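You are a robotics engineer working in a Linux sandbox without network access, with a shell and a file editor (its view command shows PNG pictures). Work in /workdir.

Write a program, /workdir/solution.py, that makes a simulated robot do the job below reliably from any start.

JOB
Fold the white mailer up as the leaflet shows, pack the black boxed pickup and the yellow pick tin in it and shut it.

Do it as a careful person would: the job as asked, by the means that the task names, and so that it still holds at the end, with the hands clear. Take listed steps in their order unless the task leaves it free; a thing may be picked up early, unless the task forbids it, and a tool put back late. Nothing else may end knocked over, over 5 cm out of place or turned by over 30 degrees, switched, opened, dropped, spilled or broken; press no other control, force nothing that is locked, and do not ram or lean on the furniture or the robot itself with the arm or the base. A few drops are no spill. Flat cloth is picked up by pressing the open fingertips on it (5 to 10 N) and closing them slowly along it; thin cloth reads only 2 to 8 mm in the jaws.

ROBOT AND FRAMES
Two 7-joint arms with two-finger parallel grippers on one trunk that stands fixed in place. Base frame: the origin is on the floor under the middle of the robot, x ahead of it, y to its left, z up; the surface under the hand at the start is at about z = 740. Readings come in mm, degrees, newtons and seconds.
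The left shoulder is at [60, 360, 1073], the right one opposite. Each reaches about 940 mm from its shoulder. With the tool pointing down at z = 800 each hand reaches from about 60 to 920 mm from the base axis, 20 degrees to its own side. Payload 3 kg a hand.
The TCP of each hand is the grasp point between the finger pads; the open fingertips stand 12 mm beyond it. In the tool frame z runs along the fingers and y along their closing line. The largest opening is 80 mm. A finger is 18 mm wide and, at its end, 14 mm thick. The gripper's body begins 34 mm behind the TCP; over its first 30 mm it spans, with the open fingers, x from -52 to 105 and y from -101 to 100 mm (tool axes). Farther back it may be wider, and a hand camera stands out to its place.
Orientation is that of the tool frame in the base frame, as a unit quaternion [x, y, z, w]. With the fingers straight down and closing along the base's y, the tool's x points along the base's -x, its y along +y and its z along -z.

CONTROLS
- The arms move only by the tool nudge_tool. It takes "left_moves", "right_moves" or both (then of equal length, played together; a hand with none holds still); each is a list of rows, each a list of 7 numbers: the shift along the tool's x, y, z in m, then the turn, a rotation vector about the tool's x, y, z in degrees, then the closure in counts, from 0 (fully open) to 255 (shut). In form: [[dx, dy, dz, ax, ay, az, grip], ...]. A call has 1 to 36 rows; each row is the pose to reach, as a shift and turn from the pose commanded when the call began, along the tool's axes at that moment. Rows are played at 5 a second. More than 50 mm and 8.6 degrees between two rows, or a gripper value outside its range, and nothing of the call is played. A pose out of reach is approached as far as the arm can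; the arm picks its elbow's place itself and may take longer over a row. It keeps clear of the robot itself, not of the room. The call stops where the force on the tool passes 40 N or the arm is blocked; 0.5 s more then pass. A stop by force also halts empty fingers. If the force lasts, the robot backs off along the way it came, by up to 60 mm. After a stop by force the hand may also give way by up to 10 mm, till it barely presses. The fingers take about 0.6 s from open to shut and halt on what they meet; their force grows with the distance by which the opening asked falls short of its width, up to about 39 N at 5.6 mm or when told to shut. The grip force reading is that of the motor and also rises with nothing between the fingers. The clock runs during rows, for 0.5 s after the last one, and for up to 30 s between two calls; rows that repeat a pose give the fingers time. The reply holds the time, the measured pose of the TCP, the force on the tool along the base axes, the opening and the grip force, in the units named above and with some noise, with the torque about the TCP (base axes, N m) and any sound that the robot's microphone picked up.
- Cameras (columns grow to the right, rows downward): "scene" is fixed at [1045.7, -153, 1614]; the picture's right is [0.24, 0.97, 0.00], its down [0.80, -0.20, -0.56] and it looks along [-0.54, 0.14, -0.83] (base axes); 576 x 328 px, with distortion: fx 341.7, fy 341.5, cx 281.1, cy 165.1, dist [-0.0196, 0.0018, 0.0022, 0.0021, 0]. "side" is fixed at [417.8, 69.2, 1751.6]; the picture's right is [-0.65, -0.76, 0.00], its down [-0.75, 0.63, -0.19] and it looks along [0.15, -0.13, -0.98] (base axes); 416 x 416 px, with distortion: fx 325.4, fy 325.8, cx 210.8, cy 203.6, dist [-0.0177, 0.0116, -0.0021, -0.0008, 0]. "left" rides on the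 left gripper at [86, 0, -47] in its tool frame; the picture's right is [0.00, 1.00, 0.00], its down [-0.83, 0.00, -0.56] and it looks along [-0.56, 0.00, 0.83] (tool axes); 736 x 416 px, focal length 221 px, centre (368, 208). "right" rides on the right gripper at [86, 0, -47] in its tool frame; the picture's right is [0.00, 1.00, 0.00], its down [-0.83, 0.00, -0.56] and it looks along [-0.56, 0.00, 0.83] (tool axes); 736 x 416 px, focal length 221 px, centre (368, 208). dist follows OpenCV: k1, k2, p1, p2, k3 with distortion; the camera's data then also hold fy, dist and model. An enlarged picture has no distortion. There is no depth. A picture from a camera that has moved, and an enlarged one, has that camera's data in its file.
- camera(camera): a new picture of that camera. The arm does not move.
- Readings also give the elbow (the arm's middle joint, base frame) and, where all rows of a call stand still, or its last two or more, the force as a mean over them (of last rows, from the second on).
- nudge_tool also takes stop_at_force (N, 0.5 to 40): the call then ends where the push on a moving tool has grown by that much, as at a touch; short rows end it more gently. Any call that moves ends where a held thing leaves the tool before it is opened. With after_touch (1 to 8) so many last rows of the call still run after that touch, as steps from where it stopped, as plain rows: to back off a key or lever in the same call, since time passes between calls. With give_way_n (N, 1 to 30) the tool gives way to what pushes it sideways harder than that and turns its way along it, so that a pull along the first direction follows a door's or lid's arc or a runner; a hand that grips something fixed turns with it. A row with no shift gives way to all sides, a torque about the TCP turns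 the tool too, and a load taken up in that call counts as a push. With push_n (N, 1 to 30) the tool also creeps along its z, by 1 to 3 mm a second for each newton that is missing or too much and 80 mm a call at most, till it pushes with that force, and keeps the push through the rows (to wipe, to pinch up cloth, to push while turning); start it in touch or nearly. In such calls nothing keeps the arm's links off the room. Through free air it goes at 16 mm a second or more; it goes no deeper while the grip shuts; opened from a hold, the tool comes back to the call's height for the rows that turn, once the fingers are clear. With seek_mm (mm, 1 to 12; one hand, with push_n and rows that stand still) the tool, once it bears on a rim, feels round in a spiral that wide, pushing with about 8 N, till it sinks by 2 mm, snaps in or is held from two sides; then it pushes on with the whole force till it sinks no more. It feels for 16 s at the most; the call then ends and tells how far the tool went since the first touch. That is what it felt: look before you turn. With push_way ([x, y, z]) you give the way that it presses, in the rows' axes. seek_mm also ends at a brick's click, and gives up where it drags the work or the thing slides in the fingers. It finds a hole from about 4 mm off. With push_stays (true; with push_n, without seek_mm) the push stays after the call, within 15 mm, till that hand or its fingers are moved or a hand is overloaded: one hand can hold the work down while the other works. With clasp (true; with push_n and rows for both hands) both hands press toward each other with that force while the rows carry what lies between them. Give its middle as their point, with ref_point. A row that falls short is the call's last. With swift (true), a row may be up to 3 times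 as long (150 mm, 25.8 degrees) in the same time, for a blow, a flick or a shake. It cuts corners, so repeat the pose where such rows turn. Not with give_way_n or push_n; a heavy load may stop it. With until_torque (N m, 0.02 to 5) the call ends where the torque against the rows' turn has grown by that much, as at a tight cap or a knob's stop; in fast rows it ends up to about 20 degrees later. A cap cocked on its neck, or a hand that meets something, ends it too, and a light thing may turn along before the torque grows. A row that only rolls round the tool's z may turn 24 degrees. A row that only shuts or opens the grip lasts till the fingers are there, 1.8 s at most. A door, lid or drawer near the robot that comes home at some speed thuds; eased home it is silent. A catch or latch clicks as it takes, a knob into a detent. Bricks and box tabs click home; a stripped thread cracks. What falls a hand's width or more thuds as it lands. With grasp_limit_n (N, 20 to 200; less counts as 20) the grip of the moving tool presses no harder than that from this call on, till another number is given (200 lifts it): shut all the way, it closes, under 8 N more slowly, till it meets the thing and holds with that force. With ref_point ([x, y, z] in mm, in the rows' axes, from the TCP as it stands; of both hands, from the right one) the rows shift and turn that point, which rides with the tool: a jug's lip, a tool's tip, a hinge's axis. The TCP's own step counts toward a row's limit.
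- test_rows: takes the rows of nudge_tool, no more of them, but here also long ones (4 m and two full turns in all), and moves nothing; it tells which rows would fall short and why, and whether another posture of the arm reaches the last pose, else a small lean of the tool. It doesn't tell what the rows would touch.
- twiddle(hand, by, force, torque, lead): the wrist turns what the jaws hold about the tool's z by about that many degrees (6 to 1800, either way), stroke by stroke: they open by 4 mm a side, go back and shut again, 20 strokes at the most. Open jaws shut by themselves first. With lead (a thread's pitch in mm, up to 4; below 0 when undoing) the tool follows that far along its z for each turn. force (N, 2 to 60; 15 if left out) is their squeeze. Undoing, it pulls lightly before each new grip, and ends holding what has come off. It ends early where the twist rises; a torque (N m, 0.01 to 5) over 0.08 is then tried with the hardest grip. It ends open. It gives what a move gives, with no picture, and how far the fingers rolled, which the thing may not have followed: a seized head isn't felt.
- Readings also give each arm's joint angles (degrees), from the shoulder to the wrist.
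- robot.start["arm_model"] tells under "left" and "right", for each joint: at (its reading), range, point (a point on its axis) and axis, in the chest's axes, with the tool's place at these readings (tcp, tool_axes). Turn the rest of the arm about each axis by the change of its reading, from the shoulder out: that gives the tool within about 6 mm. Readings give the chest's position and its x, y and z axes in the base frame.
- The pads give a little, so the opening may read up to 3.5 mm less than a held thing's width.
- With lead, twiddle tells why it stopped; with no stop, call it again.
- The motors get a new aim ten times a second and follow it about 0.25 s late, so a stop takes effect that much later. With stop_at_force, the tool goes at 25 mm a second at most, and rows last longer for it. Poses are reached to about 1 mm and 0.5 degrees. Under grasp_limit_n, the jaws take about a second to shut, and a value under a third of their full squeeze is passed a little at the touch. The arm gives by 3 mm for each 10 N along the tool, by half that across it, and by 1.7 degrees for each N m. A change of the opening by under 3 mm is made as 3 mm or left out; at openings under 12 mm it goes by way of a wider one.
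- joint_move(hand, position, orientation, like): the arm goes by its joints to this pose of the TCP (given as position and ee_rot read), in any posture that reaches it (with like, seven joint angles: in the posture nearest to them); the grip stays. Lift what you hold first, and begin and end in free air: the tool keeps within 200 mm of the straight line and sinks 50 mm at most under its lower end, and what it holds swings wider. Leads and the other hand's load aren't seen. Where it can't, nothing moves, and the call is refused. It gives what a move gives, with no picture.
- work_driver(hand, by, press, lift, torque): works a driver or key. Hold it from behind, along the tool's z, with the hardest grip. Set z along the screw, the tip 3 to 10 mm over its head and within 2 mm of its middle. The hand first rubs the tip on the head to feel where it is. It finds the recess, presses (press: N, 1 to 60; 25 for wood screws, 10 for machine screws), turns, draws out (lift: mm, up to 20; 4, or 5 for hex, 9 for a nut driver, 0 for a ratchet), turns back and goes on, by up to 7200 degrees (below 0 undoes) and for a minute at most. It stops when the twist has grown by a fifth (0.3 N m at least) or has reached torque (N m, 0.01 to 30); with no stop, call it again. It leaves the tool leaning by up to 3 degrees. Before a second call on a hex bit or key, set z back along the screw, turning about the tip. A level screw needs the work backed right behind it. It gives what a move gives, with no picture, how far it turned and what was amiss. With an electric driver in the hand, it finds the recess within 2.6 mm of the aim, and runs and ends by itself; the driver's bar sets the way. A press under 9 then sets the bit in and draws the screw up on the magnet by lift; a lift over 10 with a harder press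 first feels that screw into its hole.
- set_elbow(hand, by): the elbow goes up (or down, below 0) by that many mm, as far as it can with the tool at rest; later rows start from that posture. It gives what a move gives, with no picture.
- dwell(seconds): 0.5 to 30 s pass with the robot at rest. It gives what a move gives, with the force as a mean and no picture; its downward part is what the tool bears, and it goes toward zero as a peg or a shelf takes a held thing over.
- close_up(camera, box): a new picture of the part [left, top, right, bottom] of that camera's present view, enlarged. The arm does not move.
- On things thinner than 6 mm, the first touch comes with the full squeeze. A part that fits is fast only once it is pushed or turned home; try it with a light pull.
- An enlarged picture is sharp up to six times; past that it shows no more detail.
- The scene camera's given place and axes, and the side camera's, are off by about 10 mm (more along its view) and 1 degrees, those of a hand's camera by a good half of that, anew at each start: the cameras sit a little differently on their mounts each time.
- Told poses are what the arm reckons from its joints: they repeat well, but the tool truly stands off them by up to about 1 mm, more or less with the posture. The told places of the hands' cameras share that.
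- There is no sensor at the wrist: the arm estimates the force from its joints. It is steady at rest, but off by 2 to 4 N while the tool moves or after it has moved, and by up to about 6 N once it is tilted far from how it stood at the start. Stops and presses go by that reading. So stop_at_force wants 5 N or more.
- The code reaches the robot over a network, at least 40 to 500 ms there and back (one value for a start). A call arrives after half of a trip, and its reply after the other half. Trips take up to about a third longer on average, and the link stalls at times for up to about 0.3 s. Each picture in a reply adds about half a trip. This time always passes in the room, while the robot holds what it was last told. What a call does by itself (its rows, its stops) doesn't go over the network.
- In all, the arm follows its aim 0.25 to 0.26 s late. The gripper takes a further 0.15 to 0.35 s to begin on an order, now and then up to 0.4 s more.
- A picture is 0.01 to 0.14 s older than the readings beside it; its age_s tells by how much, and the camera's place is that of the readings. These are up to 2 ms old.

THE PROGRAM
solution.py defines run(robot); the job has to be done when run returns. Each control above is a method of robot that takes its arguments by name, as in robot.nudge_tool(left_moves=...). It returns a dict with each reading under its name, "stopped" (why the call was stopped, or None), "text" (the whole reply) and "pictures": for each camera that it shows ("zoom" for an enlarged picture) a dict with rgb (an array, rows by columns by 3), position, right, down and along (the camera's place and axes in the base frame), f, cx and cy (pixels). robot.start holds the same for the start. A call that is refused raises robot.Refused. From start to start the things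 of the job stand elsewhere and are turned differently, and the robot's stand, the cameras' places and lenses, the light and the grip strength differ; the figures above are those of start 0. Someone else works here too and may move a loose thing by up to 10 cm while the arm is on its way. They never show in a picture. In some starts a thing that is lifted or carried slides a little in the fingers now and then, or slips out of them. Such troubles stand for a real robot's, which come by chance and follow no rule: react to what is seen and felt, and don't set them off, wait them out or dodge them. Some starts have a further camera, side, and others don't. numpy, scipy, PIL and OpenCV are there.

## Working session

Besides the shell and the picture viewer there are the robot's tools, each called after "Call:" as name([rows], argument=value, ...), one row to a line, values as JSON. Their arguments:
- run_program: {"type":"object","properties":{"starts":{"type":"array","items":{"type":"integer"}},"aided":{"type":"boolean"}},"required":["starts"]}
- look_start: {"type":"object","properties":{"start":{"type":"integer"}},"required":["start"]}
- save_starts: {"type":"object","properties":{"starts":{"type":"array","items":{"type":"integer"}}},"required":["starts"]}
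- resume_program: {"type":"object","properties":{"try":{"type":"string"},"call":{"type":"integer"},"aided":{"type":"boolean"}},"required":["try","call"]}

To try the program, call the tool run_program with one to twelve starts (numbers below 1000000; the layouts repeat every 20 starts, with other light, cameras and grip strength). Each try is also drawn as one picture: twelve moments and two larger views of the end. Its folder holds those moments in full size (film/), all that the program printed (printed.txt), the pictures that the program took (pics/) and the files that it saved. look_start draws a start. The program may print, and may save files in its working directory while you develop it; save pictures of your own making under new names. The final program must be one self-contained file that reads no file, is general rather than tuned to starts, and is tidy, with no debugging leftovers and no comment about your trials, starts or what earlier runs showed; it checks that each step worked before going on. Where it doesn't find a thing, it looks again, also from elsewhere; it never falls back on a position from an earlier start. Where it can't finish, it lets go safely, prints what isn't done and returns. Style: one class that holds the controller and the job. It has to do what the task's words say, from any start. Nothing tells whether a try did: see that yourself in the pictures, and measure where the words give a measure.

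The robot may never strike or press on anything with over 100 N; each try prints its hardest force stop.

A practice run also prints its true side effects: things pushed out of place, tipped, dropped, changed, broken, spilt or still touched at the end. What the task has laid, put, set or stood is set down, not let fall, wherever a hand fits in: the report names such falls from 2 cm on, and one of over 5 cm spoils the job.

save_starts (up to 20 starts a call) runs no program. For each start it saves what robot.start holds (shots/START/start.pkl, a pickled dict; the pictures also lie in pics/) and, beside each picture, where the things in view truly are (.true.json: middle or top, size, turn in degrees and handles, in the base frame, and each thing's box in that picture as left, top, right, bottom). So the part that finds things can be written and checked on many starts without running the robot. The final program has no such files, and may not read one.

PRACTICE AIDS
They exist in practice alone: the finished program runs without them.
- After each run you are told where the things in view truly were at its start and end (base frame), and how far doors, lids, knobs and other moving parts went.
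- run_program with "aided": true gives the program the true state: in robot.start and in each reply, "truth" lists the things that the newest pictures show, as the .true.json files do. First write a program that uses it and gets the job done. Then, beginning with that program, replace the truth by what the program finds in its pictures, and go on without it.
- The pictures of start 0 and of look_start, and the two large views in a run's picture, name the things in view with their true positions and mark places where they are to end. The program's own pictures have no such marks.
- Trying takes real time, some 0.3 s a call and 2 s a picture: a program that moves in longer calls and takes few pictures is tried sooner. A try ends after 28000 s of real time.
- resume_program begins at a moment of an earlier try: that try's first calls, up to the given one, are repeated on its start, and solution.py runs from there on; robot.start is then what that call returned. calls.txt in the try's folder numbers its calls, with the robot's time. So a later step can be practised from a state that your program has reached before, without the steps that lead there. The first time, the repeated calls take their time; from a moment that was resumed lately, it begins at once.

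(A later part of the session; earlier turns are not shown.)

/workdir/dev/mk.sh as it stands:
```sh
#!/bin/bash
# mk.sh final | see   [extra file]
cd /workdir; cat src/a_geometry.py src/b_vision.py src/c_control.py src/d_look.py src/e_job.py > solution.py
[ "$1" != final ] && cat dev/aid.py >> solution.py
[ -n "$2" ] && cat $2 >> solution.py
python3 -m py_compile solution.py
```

```bash
cd /workdir && sed -n 248,292p src/e_job.py; cat src/c_control.py
```

```text
            out -= FINGER * sin(min(angle, 0))
            spot = vec(interp(angle, [10, 80, 90, 145], [125, 127, 129, 135]) - 2 * HALF_FINGER * (angle > 90), -82)
        return self.at(frame @ (spot * [side, 1, 0]) + shift - out * frame[:, 2], rotation, opening, TIP + contact)

    def fold_ear(self, hand, wall):
        name, pose = f"{hand} {wall} ear", partial(self.ear_pose, hand, wall)
        start = self.angles[name] if self.angles[name] > 15 else min(0, self.angles[name])

        def way():
            return [pose(start, 10)] + [pose(angle) for angle in np.linspace(start, 145, 4)[1:]]

        if wall == "back":
            self.hold_flap(OTHER[hand], way())
        else:
            self.hold_front_wall(OTHER[hand], 68, way())
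        self.enter([(hand, way())], vec(25 * SIDE[hand], 0))
        self.go(hand, [pose(angle) for angle in [*span(start, 145, 5), 145]], step=5)
        self.wait(8)
        self.go(hand, [pose(angle, 2) for angle in span(145, 75, 11)])
        self.angles[name] = 86
        self.park(hand, vec(12 * SIDE[hand], -25 * (wall == "back")))

    def roll_pose(self, hand, angle, out=0):
        """The inner finger on the end of a side flap that rolls up and over; 255 is the finished wall."""
        side, rotation = SIDE[hand], downward(vec(0, -1))
        first, *rest = [self.angles[name] for name in side_wall(hand)]

        def edge_at(a):
            strained = rest + np.array([8, 7]) * np.clip((a - first) / 14, 0, 1)
            slopes = np.cumsum([min(a, 90), *(strained + (90 - strained) * max(a - 90, 0) / 165)])
            return vec(88 + [59.3, 7, 56.4] @ cos(slopes), -3, CARD / 2 + [59.3, 7, 56.4] @ sin(slopes)), slopes[-1]

        edge, slope = edge_at(angle)
        overlap = interp(slope, [60, 100, 180, 250], [min(edge_at(first)[0][2] - 1.8, 24), 20, 24, 14])
        point = edge - overlap * (UP if slope < 90 else vec(cos(slope), 0, sin(slope)))
        point += vec(sin(slope), 0, -cos(slope)) * (interp(slope, [60, 90], [0, CARD / 2]) + out * (slope >= 90))
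        point[0] += (out - interp(edge[2], [45, 80], [2.3, 0])) * (slope < 90)
        point[0] += FINGER / 2 * interp(slope, [170, 190], [1, -1])
        opening = interp(slope, [47, 147], [12, 80])
        contact = TIP + vec(0, -side * rotation[0, 1] * (opening + FINGER) / 2)
        return self.at(point * [side, 1, 1], rotation, opening, contact), slope

    def over_wall(self, hand, u, w, opening, v=-3):
        return self.at(vec(u * SIDE[hand], v, w), downward(vec(0, -1)), opening)

class MailerPacker:
    """The controller and the job."""

    def __init__(self, robot):
        self.robot = robot
        self.reading = dict(robot.start)
        self.clicks = 0
        self.sent = {hand: self.pose(hand) for hand in HANDS}
        self.parked = set(HANDS)
        self.pinching = set()
        self.carrying = set()
        self.entered = {}  # hand: the posture in which it began its work
        self.shunned = []  # such postures from which the work was out of reach
        self.mount = {hand: np.zeros(6) for hand in HANDS}
        self.origin, self.yaw = vec(480, 0, TABLE), -90
        self.angles = dict.fromkeys(HINGES, 0.0)
        self.support = 1  # the share of the mailer's outline that the last look confirmed
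        self.near, self.far = None, None  # the stretch of x that is known to be free table
        self.items = {}  # name: (position, yaw) of what lies on the table
        self.tabs = dict.fromkeys(HANDS, 0)
        self.packed = set()

    # ------------------------------------------------------------ readings and frames

    def call(self, control, **arguments):
        try:
            reply = getattr(self.robot, control)(**arguments)
        except self.robot.Refused as refusal:
            raise RuntimeError(f"{control} was refused: {refusal}") from refusal
        self.reading.update(reply)
        self.clicks += sum(line.count("click") for line in reply["text"].splitlines() if "heard" in line)
        return reply

    def wait(self, seconds):
        self.call("dwell", seconds=seconds)

    def pose(self, hand):
        return (np.array(self.reading[hand + "_position"], float),
                Rotation.from_quat(self.reading[hand + "_ee_rot"]).as_matrix(),
                float(np.clip(self.reading[hand + "_width"], 0, 80)))

    def joints(self, hand):
        return np.array(self.reading[hand + "_joint angles"], float)

    def lift_force(self, hand):
        return self.reading[hand + "_force"][2]

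    @property
    def axes(self):
        return turn(UP, self.yaw)

    def at(self, point, rotation, opening, contact=TIP):
        """The pose that puts a point of the tool on a point of the box frame."""
        rotation = self.axes @ rotation
        return self.origin + self.axes @ point - rotation @ contact, rotation, opening

    def where(self, hand, contact=TIP):
        """Where a point of the tool is in the box frame."""
        position, rotation, _ = self.pose(hand)
        return (position + rotation @ contact - self.origin) @ self.axes

    # ------------------------------------------------------------ moves

    def rows(self, ways, step, turn_step):
        """Cut the hands' ways into rows that slow down where a hand sinks toward the table."""
        rows = {hand: [] for hand in ways}
        last = {hand: self.sent[hand] for hand in ways}
        for poses in zip(*ways.values()):
            goal = dict(zip(ways, poses))
            cuts = max((fractions(last[hand], goal[hand], step, turn_step) for hand in ways), key=len)
            for hand in ways:
                high, low = (hand_height(*pose[:2], goal[hand][2]) for pose in (last[hand], goal[hand]))
                if low < 60 and high - low > 6:
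                    longest, cuts = cuts[0], [0]
                    while cuts[-1] < 1:
                        sink = max(6, 0.4 * (high + (low - high) * cuts[-1] - 20))
                        cuts.append(min(1, cuts[-1] + min(longest, sink / (high - low))))
                    cuts = cuts[1:]
            for hand in ways:
                rows[hand] += [(*pose, goal[hand][2]) for pose in blend(last[hand], goal[hand], cuts)]
            last = goal
        return rows

    def check_rows(self, rows, pressing):
        """Refuse rows that would drive a hand into the table or into the other hand."""
        for hand, poses in rows.items():
            floor = -14 if pressing else min(0.5, hand_height(*self.sent[hand]) - 3)
            if min(hand_height(*pose) for pose in poses) < floor:
                raise RuntimeError("the move would hit the table")
            others = rows.get(OTHER[hand], [self.sent[OTHER[hand]]] * len(poses))
            least = min(-3, hand_gap(self.sent[hand], self.sent[OTHER[hand]]) - 1)
            if min(hand_gap(a, b) for a, b in zip(poses[::-2], others[::-2])) < least:
                raise RuntimeError("the hands would meet")

    def move(self, ways, step=45, turn_step=8, tolerant=False, **options):
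        """Move one or both hands through poses.  Tells whether they got through without a stop.

        A stop that was not asked for is an error, unless the move is tolerant.
        """
        rows = self.rows(ways, step, turn_step)
        self.check_rows(rows, step <= 3 or "push_n" in options)
        lead, done, restarts = next(iter(rows.values())), 0, 0
        while done < len(lead):
            count, moves = min(36, len(lead) - done), {}
            for hand, poses in rows.items():
                position, rotation, _ = self.sent[hand]
                moves[hand] = [[*(p - position) @ rotation / 1000, *rotvec(rotation.T @ r), 255 * (1 - opening / 80)]
                               for p, r, opening in poses[done:done + count]]
                count = next((i for i, row in enumerate(moves[hand]) if np.linalg.norm(row[3:6]) > 150), count)
            reply = self.call("nudge_tool", **options,
                              **{hand + "_moves": np.array(moves[hand][:count]).tolist() for hand in rows})
            stop = reply["stopped"]
            if "out of reach" in reply["text"]:
                stop = stop or "a pose was out of reach"
                self.shunned += [self.entered[hand] for hand in rows if hand in self.entered]
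            if stop and "in row" in stop:
                count = int(np.clip(int(stop.split("in row")[1].split()[0].strip(":,")), 1, count))
            for hand, poses in rows.items():
                reached = poses[done + count - 1]
                self.sent[hand] = (*self.pose(hand)[:2], reached[2]) if stop or "push_n" in options else reached
            if not stop:
                done += count
            elif "left the tool" in stop and restarts < 4:
                done, restarts = done + count - 1, restarts + 1
            elif tolerant or ("stop_at_force" in options and "as much as was asked" in stop):
                return False
            else:
                raise RuntimeError(stop)
        return True

    def go(self, hand, poses, **options):
        return self.move({hand: poses}, **options)

    def touch(self, hand, pose, force):
        """Creep toward a pose until the hand meets something."""
        self.go(hand, [pose], step=1.4, stop_at_force=force)

    def rise(self, hand, height, step=5):
        position, rotation, opening = self.sent[hand]
        self.go(hand, [(position + height * UP, rotation, opening)] * 3, step=step, tolerant=True)
        self.sent[hand] = (*self.pose(hand)[:2], opening)

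    def bear_down(self, hand, force):
        """Press down, and keep pressing while the other hand works."""
        _, rotation, opening = self.sent[hand]
        reply = self.call("nudge_tool", push_n=force, push_stays=True, push_way=(-UP @ rotation).tolist(),
                          **{hand + "_moves": [[0] * 6 + [255 * (1 - opening / 80)]] * 3})
        self.sent[hand] = (*self.pose(hand)[:2], opening)
        if reply["stopped"]:
            raise RuntimeError(reply["stopped"])

    def swing_arm(self, hand, position, rotation, joints):
        """Go by the joints to a pose in free air."""
        reply = self.call("joint_move", hand=hand, position=position.tolist(), like=joints.tolist(),
                          orientation=Rotation.from_matrix(rotation).as_quat().tolist())
        if reply["stopped"]:
            position, rotation, _ = self.pose(hand)
        self.sent[hand] = (position, rotation, self.sent[hand][2])
        if reply["stopped"]:
            raise RuntimeError(reply["stopped"])

    # ------------------------------------------------------------ ways through free air

    def item_points(self):
        points = [item_outline(name) @ turn(UP, yaw).T + position + ITEM_SIZE[name][2] * UP
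                  for name, (position, yaw) in self.items.items()]
        return np.vstack(points + [np.zeros((0, 3))])

    def leaflet_gap(self, position, rotation):
        """The hand's gap to the leaflet's stand, which leans away from the end of the free table."""
        points = hand_points(80) @ rotation.T + position
        return (self.far + 0.6 * (points[:, 2] - TABLE) - points[:, 0]).min()

    def station(self, hand, rotation):
        """A place beside the work where a hand can turn freely."""
        x = min(max(self.origin[0] + 150, 570), 620, self.far - 60)
        return vec(x, self.origin[1] - 300 * SIDE[hand], TABLE + 108 - hand_height(TABLE * UP, rotation, 80))

    def route(self, hand, joints, opening, away, reversible=False):
        """The clearest way from a posture to the station: (want of clearance, waypoints, last posture).

        It begins with the shift `away`.  A reversible way also brings the arm back to that posture.
        """
        start, rotation = arm_frames(hand, joints)[:2]
        station, first, side = self.station(hand, rotation), start + self.axes @ away, SIDE[hand]
        card = card_points(self.angles, self.origin, self.axes)
        things, boxes = np.vstack([card[card[:, 2] > TABLE + 8], self.item_points()]), hand_boxes(opening)
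        other = arm_shape(OTHER[hand], self.joints(OTHER[hand]))
        other_pose = (*other[:2], self.sent[OTHER[hand]][2])
        detours = [vec(0, 0), vec(0, -120 * side), vec(max(0, station[0] - first[0]), 0)]
        detours += [self.axes @ vec(u * side, v) for u, v in ((120, 0), (80, -80), (200, 0), (300, 0))]
        best = (np.inf,)
        for height in (90, 45, 150, 230, 300):
            for detour in detours:
                raised = vec(*first[:2], max(first[2], TABLE + height))
                way = [first, raised, raised + detour, vec(*station[:2], max(raised[2], station[2])), station]
                path = [p for a, b in zip([start] + way, way)
                        for p in np.linspace(a, b, int(np.linalg.norm(b - a) / 30) + 2)[1:]]
                posture, want = joints, 0
                for position in path:
                    before, posture = posture, track(hand, posture, position, rotation)
                    out = min(1, np.linalg.norm(position - start) / 60)
                    spare = min(hand_gap((position, rotation, opening), other_pose) - 10 * out,
                                forearm_gap(arm_shape(hand, posture), other) - 30,
                                2 * (joint_slack(posture) - 4), 20 - np.abs(posture - before).max(),
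                                box_distance(boxes, (things - position) @ rotation) - 8 * out + 2,
                                self.leaflet_gap(position, rotation) + 15 * (1 - out))
                    want = max(want, -out * spare)
                    if want >= best[0]:
                        break
                else:
                    for error in (-1.5, 1.5) * reversible:
                        back = posture + error * np.array([1, 0, -1, 0, 0, 0, 0])
                        for position in path[::-1] + [start]:
                            back = track(hand, back, position, rotation)
                        want = max(want, np.abs(back - joints).max() - 8)
                    best = min(best, (want, way, posture), key=lambda option: option[0])
                if best[0] <= 0.5:
                    return best
        return best

    def enter(self, ways, away=vec(0, 0), partner=()):
        """Bring a hand to the first pose of the best of some ways, each (hand, poses); tells which.

        The arm's posture is chosen to suit the rest of the way, and to leave room
        for the other hand on the ways in `partner`.
        """
        options, items = [], self.item_points()
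        for index, (hand, poses) in enumerate(ways):
            if min(box_distance(hand_boxes(o), (items - p) @ r) for p, r, o in poses) < 2:
                continue
            other = OTHER[hand]
            jobs = [courses(other, job) for job in partner]
            cramped = max(cramp(hand, pose[0]) for pose in poses)
            for course in courses(hand, poses):
                _, slack, swivel, shapes = course
                if jobs:
                    merit = min(max([course_merit(c, shapes[-1]) for c in job], default=-99) for job in jobs)
                    merit += 0.3 * min(3 * (slack - 4), 45) - 0.1 * abs(swivel - 20)
                else:
                    merit = course_merit(course, arm_shape(other, self.joints(other)))
                merit -= 0.8 * cramped + 0.01 * abs(poses[0][0][1] + 200 * SIDE[hand])
                merit -= 40 * sum(np.abs(course[0] - joints).max() < 15 for joints in self.shunned)
                options.append((merit, index, course[0]))
        if not options:
            raise RuntimeError("no arm gets there")
        best = (-np.inf,)
        for merit, index, joints in sorted(options, key=lambda option: -option[0])[:6]:
            if merit > best[0]:
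                hand, poses = ways[index]
                want, way, posture = self.route(hand, joints, poses[0][2], away, reversible=True)
                best = max(best, (merit - 3 * want, index, joints, way, posture), key=lambda option: option[0])
        _, index, joints, way, posture = best
        hand, poses = ways[index]
        self.entered[hand] = joints
        _, rotation, opening = poses[0]
        self.swing_arm(hand, way[-1], rotation, posture)
        self.parked.discard(hand)
        self.go(hand, [(position, rotation, opening) for position in way[-2::-1]] + poses[:1])
        return index

    def park(self, hand, away=vec(0, 0), tolerant=False):
        _, rotation, opening = self.sent[hand]
        way = self.route(hand, self.joints(hand), opening, away)[1]
        self.go(hand, [(position, rotation, opening) for position in way], tolerant=tolerant)
        if hand_height(*self.pose(hand)) < 60:
            raise RuntimeError(f"the {hand} hand does not get away from the table")
        self.parked.add(hand)

    def release(self, hand):
        """Open the jaws a little from what they carry."""
        position, rotation, opening = self.pose(hand)
        self.go(hand, [(position, rotation, min(80, opening + 8))] * 5, grasp_limit_n=200, tolerant=True)
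        self.carrying.discard(hand)

    def wings_folded(self):
        return any(self.angles[f"{hand} lid wing"] > 45 for hand in HANDS)

    def free_hands(self):
        """Let go of whatever is held and take both hands to their stations, the holding one last."""
        for hand in sorted(set(HANDS) - self.parked, key=lambda h: (h in self.pinching, -self.pose(h)[0][2])):
            position, rotation, opening = self.pose(hand)
            gripping = opening > 1.5 and self.reading[hand + "_grip_force"] > 5
            if hand in self.carrying:
                if gripping:
                    lowest = position - (hand_height(position, rotation, opening) - 8) * UP
                    self.go(hand, [(lowest, rotation, 0)], step=2.5, stop_at_force=6, tolerant=True)
                self.release(hand)
                self.rise(hand, 30)
            elif hand in self.pinching:
                self.go(hand, [(position, rotation, 30)] * 5, tolerant=True)
                self.rise(hand, 45, 10)
            elif gripping:
                self.go(hand, [(position + 4 * UP, rotation, min(80, opening + 12))] * 5, step=3, tolerant=True)
                self.rise(hand, 20)
            else:
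                self.rise(hand, 14)
            try:
                self.park(hand, vec(0, -70 if self.wings_folded() else -15) * (hand in self.pinching))
            except RuntimeError:
                self.rise(hand, max(20, TABLE + 250 - self.pose(hand)[0][2]), 20)
                self.park(hand, tolerant=True)
            self.pinching.discard(hand)
```

```bash
cd /workdir && cat src/d_look.py; cat dev/aid.py
```

```text
    # ------------------------------------------------------------ looking

    def lookout(self, hand, camera, away, tilt):
        """Put a hand's camera on a point, looking down and back against the level direction `away`."""
        rotation = lean(away, tilt) @ downward(away)
        pose = (camera - rotation @ CAMERA, rotation)
        if len(fractions(self.sent[hand], pose, 12, 3)) == 1:
            return
        other = arm_shape(OTHER[hand], self.joints(OTHER[hand]))
        options = courses(hand, [pose])
        if not options:
            raise RuntimeError(f"the {hand} camera does not get to its place")
        self.swing_arm(hand, *pose, max(options, key=lambda course: course_merit(course, other))[0])
        self.wait(0.5)

    def view(self, hand, points=None):
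        """A picture of a hand's camera; with points, enlarged to the part that holds them."""
        position, rotation, _ = self.pose(hand)
        if points is None:
            picture = self.call("camera", camera=hand)["pictures"][hand]
        else:
            whole = self.robot.start["pictures"][hand]
            camera = {"position": position + rotation @ CAMERA, "axes": CAMERA_AXES @ rotation.T,
                      "f": whole["f"], "centre": np.array([whole["cx"], whole["cy"]])}
            pixels = project(camera, points)
            size = np.array(whole["rgb"].shape[1::-1])
            half = size * np.clip(((np.ptp(pixels, axis=0) + 40) / size).max(), 0.55, 1) / 2
            middle = np.clip((pixels.min(0) + pixels.max(0)) / 2, half, size - half)
            box = np.array([middle - half, middle + half])
            picture = self.call("close_up", camera=hand, box=box.astype(int).ravel().tolist())["pictures"]["zoom"]
        return make_view(picture, hand, rotation)

    def overview(self, x, y=0, height=370):
        """Pictures of the whole table from the robot's side."""
        for hand in sorted(HANDS, key=lambda h: -SIDE[h] * self.sent[h][0][1]):
            self.lookout(hand, vec(x, y - 260 * SIDE[hand], TABLE + height), vec(-1, 0), 0)
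        return [self.view(hand) for hand in HANDS]

    def side_views(self, hinges=(), shift=0, height=340):
        """Pictures of the mailer from its left and its right, with room for these hinges to be open."""
        points = np.vstack([card_points(angles, self.origin, self.axes)
                            for angles in (self.angles, {**self.angles, **dict.fromkeys(hinges, 0)})])
        middle = self.origin + vec(shift + 60 * (self.angles["back wall"] < 45), 0, height)
        for hand, side in SIDE.items():
            self.lookout(hand, np.maximum(middle + side * vec(35, -300), vec(310, -np.inf)), vec(0, -side), 15)
        return [self.view(hand, points) for hand in HANDS]

    def corrected(self, views):
        return [remount(view, self.mount[view["hand"]]) for view in views]

    def state(self):
        return np.r_[self.origin[:2], self.yaw, [self.angles[name] for name in HINGES], *self.mount.values()]

    def adopt(self, views, state, least=0.55):
        """Believe a state if the pictures confirm enough of its outline.  Tells whether they do."""
        support = outline_support(views, state)
        if support < least:
            return False
        self.support = support
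        self.origin, self.yaw = vec(*state[:2], TABLE), (state[2] + 270) % 360 - 270
        self.angles = dict(zip(HINGES, state[3:]))
        self.mount = dict(zip(HANDS, state[-12:].reshape(2, 6)))
        return True

    def fit(self, views, hinges):
        """Fit the mailer's place and folds, with more and more doubt in what was expected."""
        expected = self.state()
        shifted = search_mailer(views, expected, 40, 5, np.arange(-16, 17, 4))
        best = fit_mailer(views, shifted, hinges)
        for start, doubted in ((expected, hinges), (None, HINGES), (expected, HINGES)):
            support = outline_support(views, best)
            if support > np.clip(self.support - 0.1, 0.66, 0.82):
                break
            other = fit_mailer(views, best if start is None else start, doubted)
            if likeness(views, other) > likeness(views, best) + 150 and outline_support(views, other) > support + 0.05:
                best = other
        return self.adopt(views, best)

    def locate_items(self, views, names):
        """Find items on the free table around the mailer, each in the view that shows it best."""
        views, frames = self.corrected(views), stacked_frames(self.angles, self.origin, self.axes)
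        places = grid(vec((self.near + self.far) / 2, self.origin[1], TABLE), 620, 8)
        places = places[(places[:, 0] > self.near) & (places[:, 0] < self.far)]
        for name in names:
            spots = []
            for view in views:
                beside = {**view, name: np.where(silhouette(view, frames), np.float32(0.3), view[name])}
                spots.append((*spot_item(beside, name, places), view))
            contrast, position, yaw, view = max(
                spots, key=lambda spot: spot[0] - np.linalg.norm(spot[1] - spot[3]["position"]) / 1000)
            if contrast > 0.5:
                self.items[name] = trace_item(view, name, position, yaw)

    def survey(self):
        """Find the blank and the items, and learn from the blank how the cameras sit on their mounts."""
        for x, y, height in ((275, 0, 370), (275, 0, 430), (380, -60, 400), (230, 60, 400)):
            views = self.overview(x, y, height)
            rough = search_mailer(views, self.state(), 380, 14, np.arange(-180, 180, 8))
            if self.adopt(views, fit_mailer(views, rough, calibrate=True)):
                both = views + self.side_views()
                if self.adopt(both, fit_mailer(both, np.r_[self.state()[:-12], np.zeros(12)], calibrate=True), 0.7):
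                    break
        else:
            raise RuntimeError("the mailer is not to be seen")
        stretch = card_points(self.angles, self.origin, self.axes)[:, 0]
        self.near, self.far = stretch.min(), stretch.max() + 5
        self.locate_items(views, list(ITEM_SIZE))
        if len(self.items) < len(ITEM_SIZE):
            self.find_items()

    def look(self, *hinges):
        """Measure the mailer's place and folds; the named hinges may be far from what is expected."""
        if self.angles["back wall"] > 45:
            hinges += ("back wall",)
        for shift, height in ((0, 340), (-70, 390), (60, 390)):
            if self.fit(self.side_views(hinges, shift, height), hinges):
                return
            whole = [self.view(hand) for hand in HANDS]
            moved = search_mailer(whole, self.state(), 150, 8, np.arange(-48, 49, 8))
            if self.adopt(whole, fit_mailer(whole, moved, hinges)) and self.fit(self.side_views(hinges), hinges):
                return
        raise RuntimeError("the mailer is not to be seen as it should be")

    def find_items(self):
        """Look for the items that are still on the table, from further places if need be."""
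        self.items = {}
        for shift, y, height in ((40, 0, 370), (150, -70, 400), (-20, 70, 420)):
            wanted = [name for name in ITEM_SIZE if name not in {*self.packed, *self.items}]
            if wanted:
                self.locate_items(self.overview(max(self.near + shift, 200), self.origin[1] + y, height), wanted)

    def items_inside(self, view):
        """The items that a view from above shows in the box."""
        view, = self.corrected([view])
        floor = np.array([vec(u, v, 19) for u in range(-66, 67, 3) for v in range(-45, 46, 3)])
        pixels = project(view, self.origin + floor @ self.axes.T)[None]
        light = sample(view["light"], pixels)
        shares = {TIN: np.mean(sample(view[TIN], pixels) > 0.5), PICKUP: np.mean(light < 0.45 * np.percentile(light, 75))}
        return {name for name, (length, width, _) in ITEM_SIZE.items() if shares[name] * len(floor) * 9 > 0.3 * length * width}

    def look_inside(self):
        """See from above which items lie in the box."""
        self.lookout("left", vec(self.origin[0], self.origin[1] + 380, TABLE + 340), vec(0, 1), 0)
        for u in (60, 110):
            self.lookout("right", self.origin + self.axes @ vec(u, -15, 340), self.axes[:, 0], 0)
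            self.packed |= self.items_inside(self.view("right", card_points(self.angles, self.origin, self.axes)))
            if self.packed | set(self.items) == set(ITEM_SIZE):
                return



# ======================= practice layer (not part of the final program)
import pickle, time, builtins
np.set_printoptions(precision=1, suppress=True, linewidth=170)
DRY = False
def print(*a):
    with open('log.txt', 'a') as f: f.write(' '.join(str(x) for x in a) + '\n')
def short(k): return k if k == 'lid' else ''.join(w[0] for w in k.split()).upper()
def brief(A, ref): return ' '.join('%s=%.0f' % (short(k), v) for k, v in A.items() if abs(v - ref.get(k, 0)) > 2.5)
TRUE = {'black boxed pickup': PICKUP, 'yellow pick tin': TIN}
class Dev(MailerPacker):
    op = ''
    def __init__(s, robot):
        s.T = {}; s.A = dict.fromkeys(HINGES, 0.); s.piv = {}; s.fresh = set(); s.n = 0; s.shown = {}; s.calls = 0; s.hinges = ()
        super().__init__(robot); s.take(robot.start)
    def take(s, r):
        for t in r.get('truth') or []:
            k = t['name'].replace('white mailer ', ''); s.T[k] = t; s.fresh.add(k)
            if 'now' in t and k in s.A: s.A[k] = t['now']; s.piv[k] = t['pivot']
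    def call(s, control, **kw):
        r = super().call(control, **kw); s.take(r); s.calls += 1
        if not DRY:
            with open('calls.pkl', 'ab') as f: pickle.dump(dict(n=s.calls, op=s.op, control=control, kw=kw, reply={k: v for k, v in r.items() if k != 'pictures'}, state={k: v for k, v in s.__dict__.items() if k in KEEP}), f)
        if r.get('stopped') and 'as much as' not in r['stopped'] and 'left the tool' not in r['stopped']: print('  STOP', s.calls, r['stopped'][11:80].replace('the force on the tool passed its limit at', ''))
        for l in r['text'].splitlines():
            if 'heard' in l: print('  ' + l[:60])
            if 'out of reach' in l: print('  SHORT', s.calls, l[:260])
        return r
    def side_views(s, *a, **k):
        v = super().side_views(*a, **k)
        if not DRY and s.T: s.call('camera', camera='scene')
        return v
    def lookout(s, *a):
        super().lookout(*a); s.piv = {}; s.fresh = set()
    def truth(s):
        t = s.T['white mailer']; c = vec(*t['centre'][:2], TABLE); yaw = t['yaw']; T = panel_frames(s.A); A = [vec(0, 0)]; B = [c]
        for k, p in s.piv.items():
            par, d, e, _ = PANELS[k]
            if 'wing' not in k and (par == 'base' or par in s.piv): A.append(T[par][0] @ (d * e + vec(0, -83.5 * ('front ear' in k) + 83.5 * ('back ear' in k), CARD / 2)) + T[par][1]); B.append(p)
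        if len(A) > 5 and t['tilt'] < 2:
            A = np.array(A) @ [1, 1j, 0]; B = np.array(B) @ [1, 1j, 0]; z = np.vdot(A - A.mean(), B - B.mean()); z /= abs(z); o = B.mean() - z * A.mean()
            c = vec(o.real, o.imag, TABLE); yaw = np.degrees(np.angle(z))
        return c, yaw
    def save(s, kind, views, **more):
        s.n += 1; keep = ('hand', 'position', 'axes', 'f', 'centre', 'tool')
        V = [{**{k: v[k] for k in keep}, 'png': cv2.imencode('.png', v['rgb'])[1]} for v in views]
        pickle.dump(dict(kind=kind, views=V, state={k: getattr(s, k) for k in KEEP}, true=s.T and (*s.truth(), dict(s.A)), T=s.T, fresh=s.fresh, time=s.reading['time'], **more), open('look%03d.pkl' % s.n, 'wb'))
    def survey(s):
        if not DRY: return super().survey()
        s.overview(275); s.origin, s.yaw = s.truth(); s.side_views(); x = card_points(s.angles, s.origin, s.axes)[:, 0]; s.near, s.far = x.min(), x.max() + 5; s.locate_items([], list(ITEM_SIZE))
    def fit(s, views, hinges):
        if DRY: s.angles = {k: np.float64(v) for k, v in s.angles.items()}; s.yaw = np.float64(s.yaw); return True
        s.save('fit', views, hinges=hinges); s.saved = True; return super().fit(views, hinges)
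    saved = False
    def adopt(s, views, state, *least):
        if not s.saved: s.save('adopt', views, result=state)
        s.saved = False; ok = super().adopt(views, state, *least); note = ' q%.2f' % outline_support(views, state) + ('' if ok else ' BAD')
        if s.T:
            c, yaw = s.truth(); e = state[:2] - c[:2]
            if np.abs(e).max() > 2.2 or abs(state[2] - yaw) > 1.2: note += ' ERR %s %.1f' % (e, state[2] - yaw)
            note += ''.join(' %s:%.0f!' % (short(k), s.A[k]) for k in s.A if k in s.fresh and abs(s.A[k] - s.angles[k]) > 4)
        print('  >%d %.0f,%.0f,%.0f' % (s.n, *s.origin[:2], s.yaw), brief(s.angles, s.shown) + note); s.shown = {k: v if abs(v - s.shown.get(k, 0)) > 2.5 else s.shown.get(k, 0) for k, v in s.angles.items()}
        return ok
    def true_item(s, k): t = s.T[k]; return vec(*t['centre'][:2], TABLE), t['yaw']
    def locate_items(s, views, names):
        if DRY: s.items.update({name: s.true_item(k) for k, name in TRUE.items() if name in names}); return
        s.save('items', views, names=names); super().locate_items(views, names); out = []
        for k, name in TRUE.items():
            if name not in names: continue
            if name not in s.items: out.append(name + ' MISSING')
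            elif k in s.T: out.append('%s err %s %.0f' % (name, (s.items[name][0] - s.true_item(k)[0])[:2], ((s.items[name][1] - s.T[k]['yaw'] + 90) % 180 - 90) * (name == PICKUP)))
            else: out.append('%s %s' % (name, s.items[name][0][:2]))
        print('  items%d' % s.n, *out)
    def items_inside(s, view):
        if DRY: return set(ITEM_SIZE) - set(s.items)
        s.save('inside', [view]); r = super().items_inside(view); print('  inside%d' % s.n, r); return r
    def route(s, hand, joints, opening, away, reversible=False):
        r = super().route(hand, joints, opening, away, reversible)
        if r[0] > 6 and not reversible: print('  ROUTE', hand, '%.0f' % r[0], s.where(hand))
        return r
    def check_rows(s, rows, pressing):
        super().check_rows(rows, pressing)
        if DRY:
            q = {h: s.joints(h) for h in HANDS}; worst = np.array([200., 200, 200, 200])
            for i in range(len(next(iter(rows.values())))):
                for h in rows: q[h] = track(h, q[h], *rows[h][i][:2])
                if i % 3 == 0: worst = np.minimum(worst, [forearm_gap(*[arm_shape(h, q[h]) for h in HANDS]), min(joint_slack(q[h]) for h in rows), min(s.leaflet_gap(*rows[h][i][:2]) for h in rows), min(box_distance(hand_boxes(rows[h][i][2]), (s.item_points() - rows[h][i][0]) @ rows[h][i][1]) for h in rows) + 99 * (s.op == 'pack')])
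            if (worst < [25, 3, -12, 3]).any(): print('  TIGHT', s.op, h, 'fore %.0f joint %.0f leaflet %.0f item %.0f' % tuple(worst))
    def latch_wall(s, hand):
        go = s.go; out = []
        def told(h, poses, **k):
            r = go(h, poses, **k); out.append('w%.0f/F%.0f/z%.0f' % (s.reading[h + '_width'], s.lift_force(h), s.where(h)[2]) + ('/%.0f' % s.A[side_wall(hand)[1]] if s.T else '') + '*' * s.clicks)
            if DRY: s.clicks = 2; s.reading[h + "_position"] = s.reading[h + "_position"] + 8 * UP
            return r
        s.go = told
        try: super().latch_wall(hand)
        finally:
            del s.go
            if not DRY: print('    latch', *out[1:11])
KEEP = ('origin', 'yaw', 'angles', 'mount', 'near', 'far', 'items', 'tabs', 'packed', 'support')
_make_view = make_view
def make_view(picture, hand, tool): return {} if DRY else {**_make_view(picture, hand, tool), 'rgb': picture['rgb']}
def logged(name):
    def f(s, *a):
        s.op = name; print('#%d' % s.calls, name, *[x for x in a if isinstance(x, str)], *([a[0][:2]] if name == 'slide' else [])); return getattr(MailerPacker, name)(s, *a)
    setattr(Dev, name, f)
for name in 'slide curl crease_front_wall fold_back_wall fold_front_wall fold_ear roll_wall pack fold_wing shut'.split(): logged(name)
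def run(robot):
    b = Dev(robot); b.run(); print('END %.0f s cpu %.0f' % (b.reading['time'], time.process_time()))
```

```bash
cd /workdir && sh dev/mk.sh see && python3 -c "import solution" && tail -5 solution.py
```

```text
        s.op = name; print('#%d' % s.calls, name, *[x for x in a if isinstance(x, str)], *([a[0][:2]] if name == 'slide' else [])); return getattr(MailerPacker, name)(s, *a)
    setattr(Dev, name, f)
for name in 'slide curl crease_front_wall fold_back_wall fold_front_wall fold_ear roll_wall pack fold_wing shut'.split(): logged(name)
def run(robot):
    b = Dev(robot); b.run(); print('END %.0f s cpu %.0f' % (b.reading['time'], time.process_time()))
```

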